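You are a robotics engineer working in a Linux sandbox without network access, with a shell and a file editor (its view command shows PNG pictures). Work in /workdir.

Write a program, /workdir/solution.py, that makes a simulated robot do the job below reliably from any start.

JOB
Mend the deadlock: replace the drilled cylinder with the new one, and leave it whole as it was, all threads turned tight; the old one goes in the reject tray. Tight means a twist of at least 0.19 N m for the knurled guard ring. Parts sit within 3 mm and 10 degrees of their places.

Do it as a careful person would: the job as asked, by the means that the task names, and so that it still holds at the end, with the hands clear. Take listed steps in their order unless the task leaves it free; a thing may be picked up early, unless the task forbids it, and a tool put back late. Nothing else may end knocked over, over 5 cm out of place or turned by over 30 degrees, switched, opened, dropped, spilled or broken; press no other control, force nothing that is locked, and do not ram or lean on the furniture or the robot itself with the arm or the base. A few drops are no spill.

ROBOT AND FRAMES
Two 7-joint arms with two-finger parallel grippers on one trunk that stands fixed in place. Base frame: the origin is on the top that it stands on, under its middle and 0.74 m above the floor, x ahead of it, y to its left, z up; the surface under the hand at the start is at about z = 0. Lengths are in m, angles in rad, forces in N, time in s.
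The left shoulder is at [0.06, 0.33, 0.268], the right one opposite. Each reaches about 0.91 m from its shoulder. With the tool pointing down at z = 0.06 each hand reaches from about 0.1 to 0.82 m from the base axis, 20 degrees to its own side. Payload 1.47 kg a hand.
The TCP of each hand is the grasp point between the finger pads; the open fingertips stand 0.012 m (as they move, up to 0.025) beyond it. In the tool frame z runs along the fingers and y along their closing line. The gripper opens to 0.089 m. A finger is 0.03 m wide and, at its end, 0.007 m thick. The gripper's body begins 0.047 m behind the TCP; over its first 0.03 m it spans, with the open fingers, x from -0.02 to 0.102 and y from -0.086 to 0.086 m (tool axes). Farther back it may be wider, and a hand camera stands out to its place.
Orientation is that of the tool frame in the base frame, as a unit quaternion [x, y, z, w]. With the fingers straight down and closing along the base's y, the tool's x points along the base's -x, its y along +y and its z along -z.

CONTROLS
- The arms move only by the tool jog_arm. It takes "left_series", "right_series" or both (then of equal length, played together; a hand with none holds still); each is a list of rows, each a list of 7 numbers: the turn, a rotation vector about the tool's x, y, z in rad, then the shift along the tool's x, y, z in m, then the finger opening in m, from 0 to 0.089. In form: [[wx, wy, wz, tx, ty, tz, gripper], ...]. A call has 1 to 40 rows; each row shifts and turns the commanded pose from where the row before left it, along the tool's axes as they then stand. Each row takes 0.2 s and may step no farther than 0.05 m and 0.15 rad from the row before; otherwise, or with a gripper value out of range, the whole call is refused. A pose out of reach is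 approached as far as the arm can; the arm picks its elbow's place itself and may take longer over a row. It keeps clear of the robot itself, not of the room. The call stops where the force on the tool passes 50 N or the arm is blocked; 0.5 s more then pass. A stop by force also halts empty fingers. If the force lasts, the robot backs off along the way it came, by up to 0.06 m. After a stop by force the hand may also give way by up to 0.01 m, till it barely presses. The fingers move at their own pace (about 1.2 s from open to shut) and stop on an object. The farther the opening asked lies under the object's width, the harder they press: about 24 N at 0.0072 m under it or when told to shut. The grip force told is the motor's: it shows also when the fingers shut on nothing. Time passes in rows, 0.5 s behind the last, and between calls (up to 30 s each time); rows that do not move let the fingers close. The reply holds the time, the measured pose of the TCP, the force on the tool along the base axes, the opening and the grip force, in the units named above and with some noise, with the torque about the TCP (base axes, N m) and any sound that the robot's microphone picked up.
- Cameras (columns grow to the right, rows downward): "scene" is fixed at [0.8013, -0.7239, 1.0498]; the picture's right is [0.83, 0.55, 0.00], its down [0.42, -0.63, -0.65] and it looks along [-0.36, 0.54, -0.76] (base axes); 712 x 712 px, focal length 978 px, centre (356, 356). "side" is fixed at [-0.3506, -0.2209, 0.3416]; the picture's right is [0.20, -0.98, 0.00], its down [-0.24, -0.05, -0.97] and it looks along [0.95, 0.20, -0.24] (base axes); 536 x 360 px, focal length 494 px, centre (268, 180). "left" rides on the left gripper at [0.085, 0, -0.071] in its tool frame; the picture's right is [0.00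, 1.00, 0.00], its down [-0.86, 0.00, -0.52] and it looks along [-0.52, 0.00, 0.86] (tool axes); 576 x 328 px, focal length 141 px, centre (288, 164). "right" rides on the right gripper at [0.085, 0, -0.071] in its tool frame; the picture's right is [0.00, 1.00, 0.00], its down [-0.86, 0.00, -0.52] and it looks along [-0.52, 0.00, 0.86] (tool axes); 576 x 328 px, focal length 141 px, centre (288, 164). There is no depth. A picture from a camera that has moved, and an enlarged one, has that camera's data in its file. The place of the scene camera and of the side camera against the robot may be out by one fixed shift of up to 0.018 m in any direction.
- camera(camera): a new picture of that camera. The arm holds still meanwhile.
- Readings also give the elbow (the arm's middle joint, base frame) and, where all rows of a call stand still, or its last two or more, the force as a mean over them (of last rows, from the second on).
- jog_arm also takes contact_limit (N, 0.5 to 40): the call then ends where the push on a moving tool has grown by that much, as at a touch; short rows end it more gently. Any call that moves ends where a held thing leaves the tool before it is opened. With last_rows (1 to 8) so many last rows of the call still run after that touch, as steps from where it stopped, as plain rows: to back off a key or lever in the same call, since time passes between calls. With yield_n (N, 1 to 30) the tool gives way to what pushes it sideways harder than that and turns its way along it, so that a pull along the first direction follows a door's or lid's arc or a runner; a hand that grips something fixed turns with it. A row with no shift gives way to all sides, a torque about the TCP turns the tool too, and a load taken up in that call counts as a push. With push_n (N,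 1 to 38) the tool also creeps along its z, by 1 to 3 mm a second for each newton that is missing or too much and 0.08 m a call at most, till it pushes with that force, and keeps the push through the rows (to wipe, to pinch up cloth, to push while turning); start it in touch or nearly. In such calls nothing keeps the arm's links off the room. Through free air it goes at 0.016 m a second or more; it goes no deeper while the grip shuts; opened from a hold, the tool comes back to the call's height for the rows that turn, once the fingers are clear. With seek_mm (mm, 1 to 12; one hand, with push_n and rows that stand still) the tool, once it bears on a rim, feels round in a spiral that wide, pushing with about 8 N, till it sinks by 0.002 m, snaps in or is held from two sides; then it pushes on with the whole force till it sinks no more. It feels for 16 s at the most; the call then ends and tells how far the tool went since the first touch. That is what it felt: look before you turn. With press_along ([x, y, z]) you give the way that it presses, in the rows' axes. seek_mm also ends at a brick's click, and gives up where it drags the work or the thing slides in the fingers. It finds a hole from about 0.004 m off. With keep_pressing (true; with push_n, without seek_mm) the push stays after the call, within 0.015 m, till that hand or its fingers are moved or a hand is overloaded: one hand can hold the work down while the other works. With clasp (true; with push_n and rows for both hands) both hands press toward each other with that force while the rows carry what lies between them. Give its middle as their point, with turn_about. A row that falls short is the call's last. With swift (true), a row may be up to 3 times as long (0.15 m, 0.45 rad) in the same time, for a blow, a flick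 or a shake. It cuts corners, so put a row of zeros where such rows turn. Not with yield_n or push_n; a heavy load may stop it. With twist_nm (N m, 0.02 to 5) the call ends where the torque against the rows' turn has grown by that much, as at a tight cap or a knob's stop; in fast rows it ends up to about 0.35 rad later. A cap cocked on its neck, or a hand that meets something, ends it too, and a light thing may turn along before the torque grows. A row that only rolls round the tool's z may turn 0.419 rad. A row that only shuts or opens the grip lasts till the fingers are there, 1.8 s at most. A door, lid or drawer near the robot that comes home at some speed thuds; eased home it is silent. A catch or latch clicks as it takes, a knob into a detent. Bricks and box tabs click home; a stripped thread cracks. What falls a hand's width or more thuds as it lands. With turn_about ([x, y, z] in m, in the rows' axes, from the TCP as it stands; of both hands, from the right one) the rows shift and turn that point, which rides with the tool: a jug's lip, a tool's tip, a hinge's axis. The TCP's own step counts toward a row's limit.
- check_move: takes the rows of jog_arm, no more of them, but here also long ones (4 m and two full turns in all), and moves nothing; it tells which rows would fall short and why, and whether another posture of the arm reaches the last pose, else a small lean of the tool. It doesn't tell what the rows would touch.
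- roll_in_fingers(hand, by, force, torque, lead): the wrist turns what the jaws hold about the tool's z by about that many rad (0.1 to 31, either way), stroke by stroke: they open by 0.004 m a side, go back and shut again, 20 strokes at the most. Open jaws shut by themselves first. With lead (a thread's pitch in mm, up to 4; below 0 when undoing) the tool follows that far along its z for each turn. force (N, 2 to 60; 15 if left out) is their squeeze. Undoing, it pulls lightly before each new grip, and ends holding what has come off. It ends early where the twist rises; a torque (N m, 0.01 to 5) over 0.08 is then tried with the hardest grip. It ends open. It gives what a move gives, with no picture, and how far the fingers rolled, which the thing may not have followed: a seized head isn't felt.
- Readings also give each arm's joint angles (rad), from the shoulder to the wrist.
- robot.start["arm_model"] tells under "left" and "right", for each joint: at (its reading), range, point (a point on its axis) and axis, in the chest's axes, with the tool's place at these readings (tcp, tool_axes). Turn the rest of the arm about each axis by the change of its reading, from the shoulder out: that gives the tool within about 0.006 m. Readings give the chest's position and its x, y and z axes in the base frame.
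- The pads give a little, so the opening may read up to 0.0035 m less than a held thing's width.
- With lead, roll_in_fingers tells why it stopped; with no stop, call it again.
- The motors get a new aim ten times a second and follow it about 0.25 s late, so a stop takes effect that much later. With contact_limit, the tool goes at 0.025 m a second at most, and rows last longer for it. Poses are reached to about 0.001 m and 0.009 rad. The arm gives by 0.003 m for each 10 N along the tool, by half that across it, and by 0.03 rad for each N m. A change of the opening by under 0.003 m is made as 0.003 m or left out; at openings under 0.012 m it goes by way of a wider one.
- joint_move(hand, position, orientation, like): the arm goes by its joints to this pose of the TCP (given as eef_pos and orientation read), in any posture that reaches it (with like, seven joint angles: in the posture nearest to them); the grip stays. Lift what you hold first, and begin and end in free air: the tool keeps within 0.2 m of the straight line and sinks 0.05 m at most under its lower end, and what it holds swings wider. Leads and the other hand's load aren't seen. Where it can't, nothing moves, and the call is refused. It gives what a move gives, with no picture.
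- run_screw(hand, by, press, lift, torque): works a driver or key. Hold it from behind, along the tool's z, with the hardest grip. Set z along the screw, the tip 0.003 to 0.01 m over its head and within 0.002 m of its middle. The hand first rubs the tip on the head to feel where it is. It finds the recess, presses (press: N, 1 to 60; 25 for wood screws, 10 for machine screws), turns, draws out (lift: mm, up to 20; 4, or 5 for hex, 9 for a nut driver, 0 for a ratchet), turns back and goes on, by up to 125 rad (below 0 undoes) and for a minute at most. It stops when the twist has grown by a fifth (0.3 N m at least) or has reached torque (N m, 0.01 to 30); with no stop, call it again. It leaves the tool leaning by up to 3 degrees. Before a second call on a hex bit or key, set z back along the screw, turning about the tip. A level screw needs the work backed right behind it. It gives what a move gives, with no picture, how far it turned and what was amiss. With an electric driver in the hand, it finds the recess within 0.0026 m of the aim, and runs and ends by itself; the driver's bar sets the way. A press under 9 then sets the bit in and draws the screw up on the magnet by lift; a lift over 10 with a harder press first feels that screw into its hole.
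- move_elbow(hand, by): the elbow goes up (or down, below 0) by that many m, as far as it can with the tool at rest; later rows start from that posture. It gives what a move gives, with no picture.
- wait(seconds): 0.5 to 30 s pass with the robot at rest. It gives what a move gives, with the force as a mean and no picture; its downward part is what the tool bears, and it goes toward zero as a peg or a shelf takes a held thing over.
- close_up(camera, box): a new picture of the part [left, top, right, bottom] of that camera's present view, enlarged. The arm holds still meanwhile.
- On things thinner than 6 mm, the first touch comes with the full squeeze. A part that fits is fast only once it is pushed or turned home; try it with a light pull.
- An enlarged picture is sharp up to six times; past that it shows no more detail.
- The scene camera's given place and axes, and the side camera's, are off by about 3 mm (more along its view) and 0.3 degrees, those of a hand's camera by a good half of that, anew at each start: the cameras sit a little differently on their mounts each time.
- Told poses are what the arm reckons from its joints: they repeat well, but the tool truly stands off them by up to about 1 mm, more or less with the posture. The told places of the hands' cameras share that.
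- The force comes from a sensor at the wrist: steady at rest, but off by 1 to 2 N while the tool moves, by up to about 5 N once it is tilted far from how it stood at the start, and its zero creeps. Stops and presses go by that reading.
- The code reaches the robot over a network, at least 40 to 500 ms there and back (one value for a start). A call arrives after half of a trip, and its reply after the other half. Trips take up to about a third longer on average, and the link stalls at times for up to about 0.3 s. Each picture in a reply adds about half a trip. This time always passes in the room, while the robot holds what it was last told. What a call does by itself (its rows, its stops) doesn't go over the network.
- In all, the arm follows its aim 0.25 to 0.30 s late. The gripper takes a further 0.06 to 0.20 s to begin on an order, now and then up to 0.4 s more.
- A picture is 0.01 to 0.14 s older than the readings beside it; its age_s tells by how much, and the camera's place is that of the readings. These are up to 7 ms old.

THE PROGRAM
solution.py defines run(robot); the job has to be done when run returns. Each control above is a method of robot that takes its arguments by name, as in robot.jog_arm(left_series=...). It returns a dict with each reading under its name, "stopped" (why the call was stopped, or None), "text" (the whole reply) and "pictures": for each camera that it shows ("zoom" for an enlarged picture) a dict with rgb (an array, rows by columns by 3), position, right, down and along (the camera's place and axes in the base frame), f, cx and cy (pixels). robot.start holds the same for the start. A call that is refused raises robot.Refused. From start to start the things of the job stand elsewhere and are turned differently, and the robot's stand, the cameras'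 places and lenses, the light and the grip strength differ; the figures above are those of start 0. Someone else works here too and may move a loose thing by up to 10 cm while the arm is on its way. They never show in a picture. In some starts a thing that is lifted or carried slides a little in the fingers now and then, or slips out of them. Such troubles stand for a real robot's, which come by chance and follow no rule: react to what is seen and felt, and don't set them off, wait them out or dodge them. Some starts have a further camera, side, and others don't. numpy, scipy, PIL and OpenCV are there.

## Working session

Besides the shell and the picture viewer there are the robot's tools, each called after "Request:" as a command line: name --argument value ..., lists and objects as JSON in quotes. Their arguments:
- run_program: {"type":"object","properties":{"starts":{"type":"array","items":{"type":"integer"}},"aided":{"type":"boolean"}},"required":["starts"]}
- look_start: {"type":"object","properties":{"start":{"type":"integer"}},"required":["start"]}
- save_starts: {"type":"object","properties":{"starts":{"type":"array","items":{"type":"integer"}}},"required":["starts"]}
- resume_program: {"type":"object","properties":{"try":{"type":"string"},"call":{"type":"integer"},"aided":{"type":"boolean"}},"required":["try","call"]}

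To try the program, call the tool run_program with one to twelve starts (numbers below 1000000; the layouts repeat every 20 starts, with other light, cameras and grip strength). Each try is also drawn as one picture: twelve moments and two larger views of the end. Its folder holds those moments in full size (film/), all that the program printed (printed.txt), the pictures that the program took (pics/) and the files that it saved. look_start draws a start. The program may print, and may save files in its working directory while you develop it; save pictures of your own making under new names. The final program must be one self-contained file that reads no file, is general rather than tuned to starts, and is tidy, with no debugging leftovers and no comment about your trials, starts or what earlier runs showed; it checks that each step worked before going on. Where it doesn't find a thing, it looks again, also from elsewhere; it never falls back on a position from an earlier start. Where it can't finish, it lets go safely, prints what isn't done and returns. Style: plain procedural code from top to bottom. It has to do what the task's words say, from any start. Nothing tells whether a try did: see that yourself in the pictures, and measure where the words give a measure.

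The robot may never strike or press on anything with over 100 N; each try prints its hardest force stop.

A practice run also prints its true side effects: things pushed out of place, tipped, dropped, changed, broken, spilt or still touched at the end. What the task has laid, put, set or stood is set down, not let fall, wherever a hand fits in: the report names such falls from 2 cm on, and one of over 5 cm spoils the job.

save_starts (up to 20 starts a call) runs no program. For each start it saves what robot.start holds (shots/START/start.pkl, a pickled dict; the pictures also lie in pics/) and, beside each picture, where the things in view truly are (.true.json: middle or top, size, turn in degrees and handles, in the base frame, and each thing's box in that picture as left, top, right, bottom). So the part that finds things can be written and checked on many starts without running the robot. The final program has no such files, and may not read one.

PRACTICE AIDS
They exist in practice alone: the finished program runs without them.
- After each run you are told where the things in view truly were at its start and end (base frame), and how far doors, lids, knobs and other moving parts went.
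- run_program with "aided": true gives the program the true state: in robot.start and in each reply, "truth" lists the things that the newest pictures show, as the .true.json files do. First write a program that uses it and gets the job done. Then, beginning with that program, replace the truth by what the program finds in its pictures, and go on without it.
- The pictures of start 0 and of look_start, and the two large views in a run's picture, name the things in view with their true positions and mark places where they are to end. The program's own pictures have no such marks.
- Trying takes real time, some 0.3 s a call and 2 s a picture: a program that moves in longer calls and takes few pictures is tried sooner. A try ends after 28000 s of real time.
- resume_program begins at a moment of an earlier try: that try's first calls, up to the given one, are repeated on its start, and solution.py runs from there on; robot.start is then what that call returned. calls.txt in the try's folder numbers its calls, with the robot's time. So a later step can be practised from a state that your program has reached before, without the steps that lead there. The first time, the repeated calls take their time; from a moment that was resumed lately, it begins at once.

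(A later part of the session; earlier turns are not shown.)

```bash
cd /workdir && cat build.sh && wc -l src/*.py && cat src/a_see.py
```

```text
#!/bin/sh
cd /workdir
if [ "$1" = final ]; then cat src/a_see.py src/b_act.py > solution.py; else cat src/a_see.py src/b_act.py src/z_debug.py $2 > solution.py; fi
python -c "import solution" && wc -l solution.py
  267 src/a_see.py
  752 src/b_act.py
   65 src/z_debug.py
 1084 total
"""Mend the deadlock: guard ring and collar off, drilled cylinder into the tray, new one in, all back and tight.

A pose is six numbers: a place and a direction. The direction is the axis of a round part, or the long
side of a flat thing. Things are found by matching their outlines to the edges in the hand camera's pictures.
"""
import itertools
from types import SimpleNamespace

import cv2
import numpy as np
from scipy.spatial.transform import Rotation

UP = np.array([0.0, 0.0, 1.0])
SHOULDERS = {'left': np.array([0.06, 0.33, 0.0]), 'right': np.array([0.06, -0.33, 0.0])}
CASE_TOP, BOSS_TOP, TRAY_FLOOR = 0.044, 0.053, 0.004
HOVER = 0.115  # height of the empty hand between things
WRIST_RANGE = 2.4  # either way from the camera standing on the far side of the hand
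LEAN_RANGE = (-0.6, 0.95)  # camera low, camera high

# Round parts. face, back: rims (radius, height over the middle) seen at each end. seat: height of the middle
# in the lock. depth: from the grasp point to the middle. tips: how far the shut fingers reach past that point.
RING = SimpleNamespace(name='guard ring', radius=0.028, half=0.0147, seat=0.059, depth=0.0105, tips=0.0216,
                       face=[(0.013, 0.0147), (0.025, 0.0135)], back=[(0.023, 0.0147), (0.028, 0.0147)])
COLLAR = SimpleNamespace(name='collar', radius=0.020, half=0.0075, seat=0.0605, depth=0.0185, tips=0.0236,
                         face=[(0.016, 0.0075), (0.0189, 0.0075)], back=[(0.016, 0.0075), (0.0189, 0.0075)])
OLD = SimpleNamespace(name='drilled cylinder', radius=0.0145, half=0.020, seat=0.0504, depth=0.030, tips=0.0247,
                      face=[(0.0137, 0.020)], back=[(0.0137, 0.020)])
NEW = SimpleNamespace(**{**vars(OLD), 'name': 'new cylinder'})
PARTS = (RING, COLLAR, OLD, NEW)

S = SimpleNamespace()  # the robot, its last reply and what is known of the bench


class Setback(Exception):
    """A step went wrong in a way that another look and another try may mend."""


class Unfinished(Exception):
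    """The job cannot be carried on."""


# ---------------------------------------------------------------- geometry

def unit(angle):
    return np.stack([np.cos(angle), np.sin(angle), 0 * angle], -1)


def bearing(vector):
    return np.arctan2(vector[..., 1], vector[..., 0])


def wrap(angle):
    return (angle + np.pi) % (2 * np.pi) - np.pi


def normal(vector):
    return vector / np.linalg.norm(vector, axis=-1, keepdims=True)


def apart(a, b):
    return np.linalg.norm(a[..., :2] - b[..., :2], axis=-1)


def at(point, height):
    return np.array([point[0], point[1], height])


def local(pose, points):
    """Points in the frame of a flat thing: along its long side, across it and up."""
    return (points[..., :3] - pose[:3]) @ np.stack([pose[3:], np.cross(UP, pose[3:]), UP], 1)


def disc(middle, radius, step):
    ticks = np.arange(-int(radius / step), int(radius / step) + 1) * step
    shifts = np.stack(np.meshgrid(ticks, ticks, [0.0]), -1).reshape(-1, 3)
    return middle[:3] + shifts[np.linalg.norm(shifts, axis=1) <= radius]


def poses_of(places, directions):
    places, directions = np.reshape(places, (-1, 3)), np.reshape(directions, (-1, 3))
    return np.hstack([np.repeat(places, len(directions), 0), np.tile(directions, (len(places), 1))])


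def rectangle(u0, u1, v0, v1, z):
    return [(u0, v0, z), (u1, v0, z), (u1, v1, z), (u0, v1, z), (u0, v0, z)]


def circle(u, v, z, radius):
    return np.array([u, v, z]) + radius * unit(np.linspace(0, 2 * np.pi, 17))


def drawing(name, spacing, *lines):
    """A flat thing, as points with the pieces of line that they stand for."""
    points, pieces = [], []
    for line in lines:
        for a, b in zip(np.array(line)[:-1], np.array(line)[1:]):
            count = int(np.ceil(np.linalg.norm(b - a) / spacing))
            points += [a + (b - a) * (k + 0.5) / count for k in range(count)]
            pieces += [(b - a) / count] * count
    return SimpleNamespace(name=name, points=np.array(points), pieces=np.array(pieces))


# The case is drawn about its boss, whose notch points to its right; the keyed face is drawn the same way round.
CASE = drawing('lock', 0.015, rectangle(-0.075, 0.095, -0.065, 0.065, CASE_TOP),
               rectangle(0.039, 0.087, -0.056, -0.030, CASE_TOP), circle(0, 0, 0.0725, 0.0255), circle(0, 0, 0.0737, 0.013))
TRAY = drawing('reject tray', 0.012, rectangle(-0.065, 0.065, -0.055, 0.055, 0.03), rectangle(-0.062, 0.062, -0.052, 0.052, 0.03))
LEAFLET = drawing('leaflet', 0.02, [(-0.21, 0.149, 0.265), (-0.21, 0, 0), (0.21, 0, 0), (0.21, 0.149, 0.265)])
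KEYWAY = np.array([(0.0002, -0.0012, 0), (-0.0005, -0.0042, 0), (0.0007, -0.0068, 0), (0.0001, -0.0098, 0)])
KEY_FACE = drawing('keyway', 0.001, KEYWAY - [0.0005, 0, 0], KEYWAY + [0.0005, 0, 0], circle(0, -0.004, 0, 0.0066))


# ---------------------------------------------------------------- matching outlines to pictures

def project(view, points):
    d = points - view.position
    scale = view.f / np.maximum(d @ view.along, 1e-3)
    return np.stack([view.cx + scale * (d @ view.right), view.cy + scale * (d @ view.down)], -1) - 0.5


def sample(image, pixels):
    """The image at these pixels, and zero outside it."""
    flat = np.clip(pixels, -9, 9999).reshape(-1, 2).astype(np.float32)
    rows = np.resize(flat, (len(flat) // 1000 + 1, 1000, 2))
    found = cv2.remap(image, rows, None, cv2.INTER_LINEAR).reshape((-1,) + image.shape[2:])
    return found[:len(flat)].reshape(pixels.shape[:-1] + image.shape[2:])


def make_view(picture):
    """A picture with its camera, its colours as logarithms, and its thinned edges as doubled-angle vectors."""
    view = SimpleNamespace(**{key: np.array(picture[key], float) for key in ('position', 'right', 'down', 'along', 'f', 'cx', 'cy')})
    view.colour = cv2.GaussianBlur(np.log(np.asarray(picture['rgb'], np.float32) + 20), (0, 0), 1.1)
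    gx, gy = cv2.Sobel(view.colour, -1, 1, 0), cv2.Sobel(view.colour, -1, 0, 1)
    doubled = np.dstack([(gx * gx - gy * gy).sum(2), 2 * (gx * gy).sum(2)])
    power = np.linalg.norm(doubled, axis=2)
    across = unit(bearing(doubled) / 2)[..., :2]
    grid = np.indices(power.shape)[::-1].transpose(1, 2, 0)
    crest = (power >= sample(power, grid + across)) & (power > sample(power, grid - across))
    view.edges = (doubled * (crest / (power + 0.03 + 8 * np.median(power)))[..., None]).astype(np.float32)
    view.widened = {}
    return view


def widened_edges(view, pixels):
    level = round(2 * np.log2(max(pixels, 1.0)))
    if level not in view.widened:
        sigma = 2 ** (level / 2)
        wide = cv2.GaussianBlur(view.edges, (0, 0), sigma) * (2.5 * sigma)
        view.widened[level] = wide / np.maximum(np.linalg.norm(wide, axis=2, keepdims=True), 1)
    return view.widened[level]


def outline(thing, poses, eye):
    """Points on the edges of a thing in each pose as seen from the eye, and the piece of edge at each."""
    middle, axis = poses[:, None, :3], normal(poses[:, None, 3:])
    if thing not in PARTS:
        axes = np.concatenate([axis, np.cross(UP, axis), UP + 0 * axis], 1)
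        return middle + thing.points @ axes, thing.pieces @ axes
    rise = ((eye - middle) * axis).sum(-1, keepdims=True)
    front = eye - middle - rise * axis
    graze = np.arccos(np.minimum(thing.radius / np.linalg.norm(front, axis=-1, keepdims=True), 1))
    front, axis = normal(front), axis * np.sign(rise)
    side = np.cross(axis, front)
    whole = np.linspace(0, 2 * np.pi, 28, endpoint=False)[None, :, None]
    arcs = [(np.where(rise > 0, face[0], back[0]), np.where(rise > 0, face[1], back[1]), whole)
            for face, back in zip(thing.face, thing.back)]
    arcs.append((thing.radius, 0.0008 - thing.half, graze * np.linspace(-0.9, 0.9, 10)[:, None]))
    points, pieces = [], []
    for radius, height, angle in arcs:
        points.append(middle + height * axis + radius * (np.cos(angle) * front + np.sin(angle) * side))
        pieces.append(radius * (angle[:, 1:2] - angle[:, :1]) * (np.cos(angle) * side - np.sin(angle) * front))
    heights = thing.half * np.linspace(-0.8, 0.6, 6)[:, None]
    for sign in (-1, 1):
        points.append(middle + heights * axis + thing.radius * (np.cos(graze) * front + sign * np.sin(graze) * side))
        pieces.append(0.28 * thing.half * axis + 0 * heights)
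    return np.concatenate(points, 1), np.concatenate(pieces, 1)


def match(thing, poses, views, slack):
    """For each pose, the share of the outline that has an edge of the same direction within the slack."""
    total = 0
    for view in views:
        points, pieces = outline(thing, poses, view.position)
        pixels = project(view, points)
        dx, dy = np.moveaxis(project(view, points + 0.01 * pieces) - pixels, -1, 0)
        length = np.hypot(dx, dy) + 1e-9
        distance = np.linalg.norm(poses[:, :3].mean(0) - view.position)
        edge = sample(widened_edges(view, slack * view.f / distance), pixels)
        agreement = (edge[..., 0] * (dy * dy - dx * dx) - edge[..., 1] * 2 * dx * dy) / length ** 2
        weight = np.linalg.norm(pieces, axis=-1)
        total = total + (np.maximum(agreement, 0) * weight).sum(1) / weight.sum(1)
    return total / len(views)


def refine(thing, pose, views, freedom, step, slack):
    """Climbs from a pose to the best match nearby; freedom(pose) lists the ways in which it may change."""
    while step > slack / 3:
        for _ in range(6):
            ways = np.array(freedom(pose))
            trials = pose + step * np.array(list(itertools.product((0, -1, 1), repeat=len(ways)))) @ ways
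            scores = match(thing, trials, views, max(step, slack))
            best = np.argmax(scores)
            pose = np.r_[trials[best, :3], normal(trials[best, 3:])]
            if best == 0:
                break
        step /= 1.6
    return pose, scores[best]


def fit(thing, poses, views, freedom, step, slack, tries=4):
    """The best pose and its score, refined from the most promising of the given poses, which lie a step apart."""
    if not len(poses):
        return None, 0.0
    scores = np.concatenate([match(thing, poses[k:k + 2000], views, step) for k in range(0, len(poses), 2000)])
    results = []
    while len(results) < tries and scores.max() >= 0:
        best = poses[np.argmax(scores)]
        results.append(refine(thing, best, views, freedom, max(0.7 * step, slack), slack))
        scores[(np.linalg.norm(poses[:, :3] - best[:3], axis=1) < 2.1 * step) & (poses[:, 3:] @ best[3:] > 0.8)] = -1
    return max(results, key=lambda result: result[1])


def shift(direction):
    return np.r_[direction, 0, 0, 0]


def sliding(pose):
    return [shift([1, 0, 0]), shift([0, 1, 0])]


def turning(size):
    """Freedom of a flat thing of about this size."""
    return lambda pose: sliding(pose) + [np.r_[0, 0, 0, np.cross(UP, pose[3:]) / size]]


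def standing(view):
    """Freedom of an upright part whose height is in doubt, as seen in one view."""
    return lambda pose: sliding(pose) + [shift(2 * normal(pose[:3] - view.position))]


def tumbling(pose):
    first = normal(np.cross(pose[3:], np.eye(3)[np.argmin(np.abs(pose[3:]))]))
    return sliding(pose) + [shift(UP), np.r_[0, 0, 0, 60 * first], np.r_[0, 0, 0, 60 * np.cross(pose[3:], first)]]


def yellowness(views, points):
    """How yellow these points look, on average over the views that show them."""
    red, green, blue = np.moveaxis(np.array([sample(view.colour, project(view, points)) for view in views]), -1, 0)
    shown = blue > 2.9
    return (np.minimum(red - blue, 2.5 * (green - blue)) * shown).sum(0) / np.maximum(shown.sum(0), 1)


def red_patches(views):
    """Places where the views agree on a crimson patch of the case's size, the likeliest first."""
    step = 0.005
    grid = np.stack(np.meshgrid(np.arange(-0.1, 0.85, step), np.arange(-0.8, 0.8, step), [CASE_TOP]), -1)[:, :, 0]
    votes = 0
    for view in views:
        red, green, blue = np.moveaxis(view.colour, 2, 0)
        purple = red + blue - 2 * green
        crimson = np.clip((purple - np.median(purple) - 0.28) / 0.2, 0, 1) * (red - green > 0.25) * (red > blue)
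        flat = sample(crimson.astype(np.float32), project(view, grid))
        votes = votes + np.maximum(cv2.GaussianBlur(flat, (0, 0), 0.06 / step) - cv2.GaussianBlur(flat, (0, 0), 0.14 / step), 0)
    places = []
    while votes.max() > 0.08:
        places.append(at(grid[np.unravel_index(np.argmax(votes), votes.shape)], 0))
        votes[apart(grid, places[-1]) < 0.15] = 0
    return places
```

```bash
cd /workdir && sed -n 1,400p src/b_act.py
```

```text
# ---------------------------------------------------------------- what stands on the bench

def block(pose, along=(0, 0), across=(0, 0), radius=0.0, top=1.0, rake=0.0):
    """An upright obstacle with a rounded rectangle for its foot; with a rake it leans back."""
    frame = np.r_[at(pose, 0), pose[3:] if along[0] < along[1] else unit(0.0)]
    return SimpleNamespace(frame=frame, sides=np.array([along, across]).T, radius=radius, top=top, rake=rake)


def beside(obstacle, points):
    """How far points are from an obstacle's sides; below zero inside them."""
    flat = local(obstacle.frame, points)[..., :2] - obstacle.rake * points[..., 2:3] * [0, 1]
    out = np.maximum(obstacle.sides[0] - flat, flat - obstacle.sides[1])
    return np.linalg.norm(np.maximum(out, 0), axis=-1) + np.minimum(out.max(-1), 0) - obstacle.radius


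def room(obstacle, points):
    side, over = beside(obstacle, points), points[..., 2] - obstacle.top
    return np.hypot(np.maximum(side, 0), np.maximum(over, 0)) + np.minimum(np.maximum(side, over), 0)


def extent(part, upward):
    """How far a part reaches under its middle when its axis has this upward share."""
    return part.half * np.abs(upward) + part.radius * np.sqrt(np.maximum(1 - upward ** 2, 0))


def case_block():
    return block(S.lock, (-0.075, 0.095), (-0.065, 0.065), top=CASE_TOP)


def tray_block():
    return block(S.tray, (-0.065, 0.065), (-0.055, 0.055), top=0.03)


def tall_obstacles():
    """The leaflet, the post between the arms and the feet of the arms."""
    return [block(S.leaflet, (-0.21, 0.21), (0, 0.2), top=0.27, rake=0.56), block(np.zeros(3), radius=0.08)] + [
        block(foot, radius=0.075, top=0.17) for foot in SHOULDERS.values()]


def low_obstacles(handled):
    """The lock, the walls of the tray and the parts other than the one being handled."""
    found = [case_block(), block(S.lock, radius=0.0225, top=BOSS_TOP),
             block(S.lock, (-0.092, 0), (-0.015, 0.015), top=0.035), block(S.lock, (-0.07, 0.07), (0, 0.09), top=0.01)]
    for edge in (-1, 1):
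        found.append(block(S.tray, (-0.064, 0.064), (0.054 * edge,) * 2, radius=0.002, top=0.03))
        found.append(block(S.tray, (0.0635 * edge - 0.001, 0.0635 * edge + 0.001), (-0.055, 0.055), top=0.03))
    for part in PARTS:
        if part is not handled and part.name in S.where:
            pose = S.where[part.name]
            found.append(block(pose, radius=part.radius, top=pose[2] + extent(part, pose[5])))
    return found + [block(place, radius=0.04, top=0.04) for place in S.taken]


def floor_under(points):
    return np.where(beside(case_block(), points) < 0, CASE_TOP, np.where(beside(tray_block(), points) < 0, TRAY_FLOOR, 0.0))


def on_lock(pose):
    return apart(pose, S.lock) < 0.004 and pose[5] > 0.98


# ---------------------------------------------------------------- moving the arm

def reading(name):
    return S.reply[S.hand + '_' + name]


def tool():
    return np.array(reading('eef_pos')), Rotation.from_quat(reading('orientation')).as_matrix()


def other_hand():
    return 'left' if S.hand == 'right' else 'right'


def heading(points):
    return bearing(points[..., :3] - SHOULDERS[S.hand])


def reach(points):
    return apart(points, SHOULDERS[S.hand])


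def facing(yaw, lean):
    """Tool axes with the camera's side toward the yaw and the closing line level, leaning about that line."""
    side, cos, sin = unit(yaw), np.cos(lean)[..., None], np.sin(lean)[..., None]
    return np.stack([cos * side + sin * UP, np.cross(side, UP), sin * side - cos * UP], -1)


def posture():
    """The tool's place, its yaw counted from the arm's heading (the wrist), and its lean."""
    point, axes = tool()
    joint = reading('joint angles')[6] * (1 if S.hand == 'left' else -1)
    wrist = joint + wrap(bearing(axes[:, 1]) + np.pi / 2 - heading(point) - joint)
    return point, wrist, np.arctan2(axes[2, 0], -axes[2, 2])


def gripping(part):
    return reading('gripper_force') > 5 and -0.006 < reading('grip_width') - 2 * part.radius < 0.005


def jog(rows, **options):
    """Plays rows of turn and shift; returns why they were stopped, if they were."""
    rows = [[float(value) for value in row] + [S.gap] for row in rows]
    for k in range(0, len(rows), 40):
        S.reply = S.robot.jog_arm(**{S.hand + '_series': rows[k:k + 40]}, **options)
        if S.held and not gripping(S.held):
            part = S.held
            let_go_of(part)
            raise Setback(f'the {part.name} slipped out of the fingers')
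        if S.reply['stopped']:
            return S.reply['stopped']
    return None


def follow(stations, step=0.045, **options):
    """Goes through poses of the tool. Only a move that feels for contact may end short of the last one."""
    point, axes = tool()
    rows = []
    for goal, goal_axes in stations:
        turn = Rotation.from_matrix(axes.T @ goal_axes).as_rotvec()
        count = int(max(np.linalg.norm(goal - point) / step, np.linalg.norm(turn) / 0.148)) + 1
        for _ in range(count):
            rows.append(np.r_[turn, axes.T @ (goal - point)] / count)
            axes = axes @ Rotation.from_rotvec(turn / count).as_matrix()
        point = goal
    stopped = jog(rows, **options)
    if not (stopped and options) and (stopped or np.linalg.norm(tool()[0] - point) > 0.006):
        raise Setback(f'the arm fell short ({stopped or "out of reach"})')
    return stopped


def rise(height, **options):
    point, wrist, lean = posture()
    if height > point[2] + 0.001:
        return follow([(at(point, height), facing(heading(point) + wrist, lean))], 0.02, **options)
    return None


def lower(point, axes, force):
    return follow([(point, axes)], 0.005, contact_limit=force)


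def carrying_height(point, axes):
    """The least height of the tool at this place that keeps its load clear of everything under it."""
    offset, axis = axes @ S.hold[:3], axes @ S.hold[3:]
    tops = [thing.top + 0.016 - max(beside(thing, point + offset) - 0.04, 0) for thing in low_obstacles(S.held)]
    return max(tops + [0.046]) + extent(S.held, axis[2]) - offset[2] + 0.1 * max(abs(axes[2, 0]) - 0.35, 0)


def travel(goal, wrist, lean=0.0):
    """Swings the arm about its shoulder to a place, without passing the wrist's stop; a load rides over what is there."""
    point, first_wrist, first_lean = posture()
    start = np.array([heading(point), reach(point), point[2], first_wrist, first_lean])
    change = np.array([wrap(heading(goal) - start[0]), reach(goal) - start[1], goal[2] - start[2], wrist - first_wrist, lean - first_lean])
    count = int(max(np.linalg.norm(goal - point) / (0.022 if S.held else 0.036), abs(change[3]) / 0.14,
                    np.hypot(change[0] + change[3], change[4]) / 0.14)) + 1
    stations = []
    for k in range(1, count + 1):
        swing, radius, height, turn, tilt = start + change * k / count
        place, axes = SHOULDERS[S.hand] + radius * unit(swing), facing(swing + turn, tilt)
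        stations.append((at(place, carrying_height(place, axes) if S.held else height), axes))
    follow(stations)


def roll(angle, rate, sink=0.0, **options):
    """Turns the tool about its own axis, anticlockwise from above, by so much a row."""
    count = int(abs(angle) / rate) + 1
    return jog([[0, 0, -angle / count, 0, 0, sink / count]] * count, **options)


def fingers(gap):
    S.gap = gap
    jog([[0] * 6])


def make_room(point):
    """Swings the idle arm aside if its hand is near this place, and no farther along the bench than it must."""
    working, S.hand = S.hand, other_hand()
    try:
        here, wrist, _ = posture()
        if apart(here, point) < 0.245:
            swings = np.arange(0, 1.2, 0.02)
            arc = SHOULDERS[S.hand] + max(reach(here), 0.5) * unit(heading(here) + swings * np.sign(SHOULDERS[S.hand][1]))
            crowding = np.maximum(0.27 - apart(arc, point), 0) + np.maximum(0.27 - apart(arc, S.lock), 0)
            straying = np.maximum(apart(arc, S.lock) - max(apart(here, S.lock), 0.36), 0)
            rise(0.34)
            travel(at(arc[np.argmin(crowding + 3 * straying + 0.001 * swings)], 0.36), wrist)
    finally:
        S.hand = working


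# ---------------------------------------------------------------- choosing how the hand stands

def awkwardness(part, points, yaws, leans):
    """A cost for each way to hold a part: nearness to obstacles, the limits of the arm, leaning and turning."""
    wide = part.radius + 0.01
    pairs = [(0.008, wide + 0.004, part.tips - 0.007, 0.007), (-0.008, wide + 0.004, part.tips - 0.007, 0.007),
             (0, wide + 0.008, -0.008, 0.016), (0, wide + 0.022, -0.038, 0.018), (0, 0.06, -0.072, 0.026)]
    balls = np.array(pairs + [(x, -y, z, r) for x, y, z, r in pairs] + [(0.085, 0, -0.071, 0.028), (0, 0, -0.1, 0.04)]
                     + [(0, 0, z, 0.06) for z in (-0.19, -0.25, -0.31)])
    axes = facing(yaws, leans)
    middles = points[:, None] + balls[:, :3] @ axes.transpose(0, 2, 1)
    gaps = np.stack([room(thing, middles) for thing in low_obstacles(part) + tall_obstacles()] + [middles[..., 2]]) - balls[:, 3]
    cost = (np.maximum(1 - gaps / 0.015, 0) ** 2).sum((0, 2)) + 20 * (gaps.min((0, 2)) < 0)
    wrists, flange = wrap(yaws - heading(points)), reach(points - 0.27 * axes[..., 2])
    beyond = (flange < np.maximum(0.225 - 0.28 * points[:, 2], 0.2) + 0.03 * np.abs(leans)) | (flange > 0.67)
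    beyond |= np.abs(wrists) > WRIST_RANGE - 0.4 * np.abs(leans)
    return cost + 100 * beyond + 3 * np.abs(leans) + 0.1 * np.abs(wrists - posture()[1])


def combinations(*choices):
    picks = np.indices([len(choice) for choice in choices]).reshape(len(choices), -1)
    return [np.asarray(choice)[pick] for choice, pick in zip(choices, picks)]


def plan_grip(part, goal):
    """Place, yaw and lean of the tool for gripping a part, so that it can go on to its goal if at all possible."""
    middle, axis = S.where[part.name][:3], S.where[part.name][3:]
    upright = abs(axis[2]) > 0.99
    yaws = heading(middle) + np.arange(-23, 24) / 10 if upright else bearing(axis) + np.array([0, np.pi])
    yaws, leans = combinations(yaws, [0.0] if on_lock(S.where[part.name]) else np.arange(-6, 10) / 10)
    over_floor = middle[2] - (BOSS_TOP if apart(middle, S.lock) < 0.01 else floor_under(middle))
    depths = np.maximum(part.depth if upright else 0.012, part.tips + (0.0025 + 0.015 * np.abs(np.sin(leans)) - over_floor) / np.cos(leans))
    points = middle - depths[:, None] * facing(yaws, leans)[..., 2]
    cost = awkwardness(part, points, yaws, leans)
    if goal == 'lock':
        righted = leans + np.clip(np.arctan2(unit(yaws) @ axis, axis[2]), -np.pi / 2, np.pi / 2)
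        cost += 12 * np.maximum(np.abs(righted - np.clip(righted, *LEAN_RANGE)) - 0.1, 0)
        if axis[2] > 0.99 and part.name in S.turn:
            cost += 10 * (np.abs(wrap(yaws + bearing(S.lock[3:]) - S.turn[part.name] - heading(S.lock))) > WRIST_RANGE - 0.1)
    best = np.argmin(cost)
    return points[best], yaws[best], leans[best]


def held_tilt():
    """The lean of the tool at which the held part is upright."""
    return np.arctan2(S.hold[3], -S.hold[5])


def plan_release(part, goal):
    """Place, yaw and lean of the tool for setting the held part down in the tray or on a clear piece of bench."""
    tilt = held_tilt()
    if goal == 'tray':
        places, leans = disc(S.tray, 0.021, 0.01), np.arange(-12, 19) / 20
    else:
        places, leans = disc(S.lock, 0.27, 0.025), np.unique(np.clip(tilt + np.arange(-2, 3) * np.pi / 2, *LEAN_RANGE))
        free = np.min([beside(thing, places) for thing in low_obstacles(part) + tall_obstacles() + [tray_block()]], 0)
        free = np.minimum(free, np.minimum(reach(places) - 0.18, apart(places, np.array(S.reply[other_hand() + '_eef_pos'])) - 0.15))
        places = places[free >= min(0.07, np.sort(free)[-10])]
    places, wrists, leans = combinations(places, np.arange(-11, 12) / 5, leans)
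    yaws, tilts = heading(places) + wrists, wrap(tilt - leans)
    points = places + (floor_under(places) + extent(part, np.cos(tilts)))[:, None] * UP - facing(yaws, leans) @ S.hold[:3]
    cost = awkwardness(part, points, yaws, leans)
    if goal == 'tray':
        cost += 5 * apart(places, S.tray)
    else:
        quarters = np.round(tilts / (np.pi / 2))
        rocking = np.abs(tilts - quarters * np.pi / 2)
        cost += 8 * apart(places, S.lock) + 30 * rocking ** 2 + 50 * (rocking > 0.4) + 10 * np.abs(quarters)
        lying = np.abs(quarters) == 1
        next_leans = np.where(quarters[lying] > 0, LEAN_RANGE[0], LEAN_RANGE[1])
        if lying.any():
            cost[lying] += np.minimum(awkwardness(part, points[lying] + 0.01 * UP, yaws[lying], next_leans), 9)
    best = np.argmin(cost)
    return points[best], yaws[best], leans[best]


# ---------------------------------------------------------------- looking

def hand_view(picture):
    view = make_view(picture)
    view.position = view.position + tool()[1] @ S.camera_error
    return view


def wide_view():
    return hand_view(S.robot.camera(camera=S.hand)['pictures'][S.hand])


def close_view(middle, radius):
    """An enlarged picture of what lies within a radius of a point."""
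    point, axes = tool()
    first, size = S.robot.start['pictures'][S.hand], S.robot.start['pictures'][S.hand]['rgb'].shape[1::-1]
    moved = axes @ Rotation.from_quat(S.robot.start[S.hand + '_orientation']).as_matrix().T
    camera = SimpleNamespace(f=first['f'], cx=first['cx'], cy=first['cy'], **{key: moved @ first[key] for key in ('right', 'down', 'along')},
                             position=point + moved @ (np.array(first['position']) - S.robot.start[S.hand + '_eef_pos']))
    half = max(camera.f * radius / np.linalg.norm(middle[:3] - camera.position), 27)
    pixel = np.clip(project(camera, middle[:3]), 27, np.array(size) - 27)
    box = np.r_[np.maximum(pixel - half, 0), np.minimum(pixel + half, size)]
    return hand_view(S.robot.close_up(camera=S.hand, box=[int(value) for value in box])['pictures']['zoom'])


def look_around(middle, radius):
    """Three views of a region from a clear place above it, a third of a turn apart."""
    stands = disc(at(middle, 0), 0.3, 0.01)
    crowded = np.abs(reach(stands) - 0.41) > (0.205 if apart(middle, S.lock) < 0.01 else 0.17)
    if S.leaflet is not None:
        crowded |= np.min([beside(thing, stands) for thing in tall_obstacles()], 0) < 0.07
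    stand = at(stands[np.argmin(apart(stands, middle) + crowded)], max(HOVER, 0.095 + 0.62 * radius))
    make_room(stand)
    S.gap = 0.089
    rise(min(stand[2], 0.31))
    views = []
    for wrist in np.array([2.1, 0, -2.1]) * (1 if posture()[1] > 0 else -1):
        travel(stand, wrist)
        views.append(wide_view() if radius > 0.25 else close_view(middle, radius + 0.015))
    return views


def find_lock():
    """Finds the case from afar, takes the nearer arm over it and measures it from there; returns those views."""
    views = [make_view(picture) for picture in S.robot.start['pictures'].values()]
    every_way = unit(np.arange(0, 2 * np.pi, 0.1))
    for attempt in range(4):
        places = red_patches(views)
        if places:
            guesses = poses_of(disc(places[0], 0.07, 0.008), every_way)
            S.lock = max((fit(CASE, guesses, [view], turning(0.08), 0.008, 0.002, 2) for view in views), key=lambda found: found[1])[0]
            S.hand = min(SHOULDERS, key=lambda hand: apart(S.lock, SHOULDERS[hand]))
        else:
            S.hand = other_hand()
            S.lock = np.r_[at(tool()[0], 0), unit(0.0)]
        rise(0.31)
        close = look_around(S.lock, 0.33)
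        S.lock, score = fit(CASE, poses_of(disc(S.lock, 0.05, 0.006), every_way), close, turning(0.08), 0.006, 0.0015)
        if score > 0.4:
            return close
        views = close + [make_view(S.robot.camera(camera='scene')['pictures']['scene'])]
    raise Unfinished('the lock was not found')


def find_leaflet(views):
    """The leaflet stands behind the lock; if it is not made out, that whole side is kept clear."""
    behind = np.cross(UP, S.lock[3:])
    guesses = poses_of(disc(S.lock[:3] + 0.17 * behind, 0.2, 0.012), unit(bearing(S.lock[3:]) + np.arange(-0.6, 0.61, 0.06)))
    pose, score = fit(LEAFLET, guesses, views, turning(0.2), 0.012, 0.002)
    S.leaflet = pose if score > 0.25 else np.r_[S.lock[:3] + 0.1 * behind, S.lock[3:]]


def spot_tray(views, middle, radius):
    places = disc(at(middle, 0), radius, 0.007)
    places = places[yellowness(views, places + TRAY_FLOOR * UP) > S.bench_tint + 0.15]
    pose, score = fit(TRAY, poses_of(places, unit(np.arange(0, np.pi, 0.1))), views, turning(0.06), 0.007, 0.0015)
    if score > 0.3:
        S.tray = pose
    return score > 0.3


def find_tray():
    """Looks for the tray from above its last place, then ever farther about the lock."""
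    for middle, radius in ((S.lock if S.tray is None else S.tray, 0.24), (S.lock, 0.4)):
        if spot_tray(look_around(middle, radius), middle, radius):
            return
    raise Unfinished('the reject tray was not found')


def calibrate():
    """Views of the guard ring from three sides give the lock's axis and the true place of the camera on the hand."""
    equations, places = [], []
    for wrist in np.array([2.1, 0, -2.1]) * np.sign(posture()[1]):
        travel(at(S.lock, HOVER - 0.005), wrist)
        view = close_view(at(S.lock, 0.068), 0.036)
        pose, score = fit(RING, poses_of(disc(at(S.lock, RING.seat), 0.01, 0.0015), UP), [view], standing(view), 0.0015, 0.0002)
        if score > 0.4:
            equations.append(np.hstack([np.eye(3)[:, :2], -tool()[1]]))
            places.append(pose[:3] - RING.seat * UP)
    if len(places) < 2:
        raise Unfinished('the guard ring was not made out on the lock')
    solution = np.linalg.lstsq(np.vstack(equations), np.hstack(places), rcond=None)[0]
    S.lock[:2], S.camera_error = solution[:2], S.camera_error + solution[2:]


def right_colour(part, pose, views):
    """The two cylinders are told apart by the brass of the new one."""
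    brass = yellowness(views, pose[:3] + np.outer([-0.01, 0, 0.01, 0.015], pose[3:])).mean() > S.bench_tint + 0.08
    return brass == (part is NEW) or part in (RING, COLLAR)


def keyway_turn(view, top):
    """How the new cylinder with its top at this point is turned; None if it shows no keyway."""
    pose, score = fit(KEY_FACE, poses_of(top, unit(np.arange(0, 2 * np.pi, 0.08))), [view], turning(0.007), 0.0005, 0.0002, 2)
    return bearing(pose[3:]) if score > 0.3 else None


def keyway_end(pose, views):
    """The pose of the new cylinder with its axis toward the end that bears the dark keyway."""
    if abs(pose[5]) > 0.9:
        pose = np.r_[pose[:3], pose[3:] * np.sign(pose[5])]
        return pose if keyway_turn(views[-1], pose[:3] + NEW.half * pose[3:]) is not None else pose * [1, 1, 1, -1, -1, -1]
    across = normal(np.cross(pose[3:], UP))
    spread = disc(np.zeros(3), 0.011, 0.0004) @ np.array([across, np.cross(pose[3:], across), pose[3:]])
    marks = []
    for axis in (pose[3:], -pose[3:]):
        view = max(views, key=lambda one: normal(one.position - pose[:3]) @ axis)
        shades = sample(view.colour, project(view, pose[:3] + NEW.half * axis + spread))[:, 0]
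        marks.append(np.median(shades) - np.percentile(shades, 1.5))
    return np.r_[pose[:3], pose[3:] * (1 if marks[0] > marks[1] else -1)]
```

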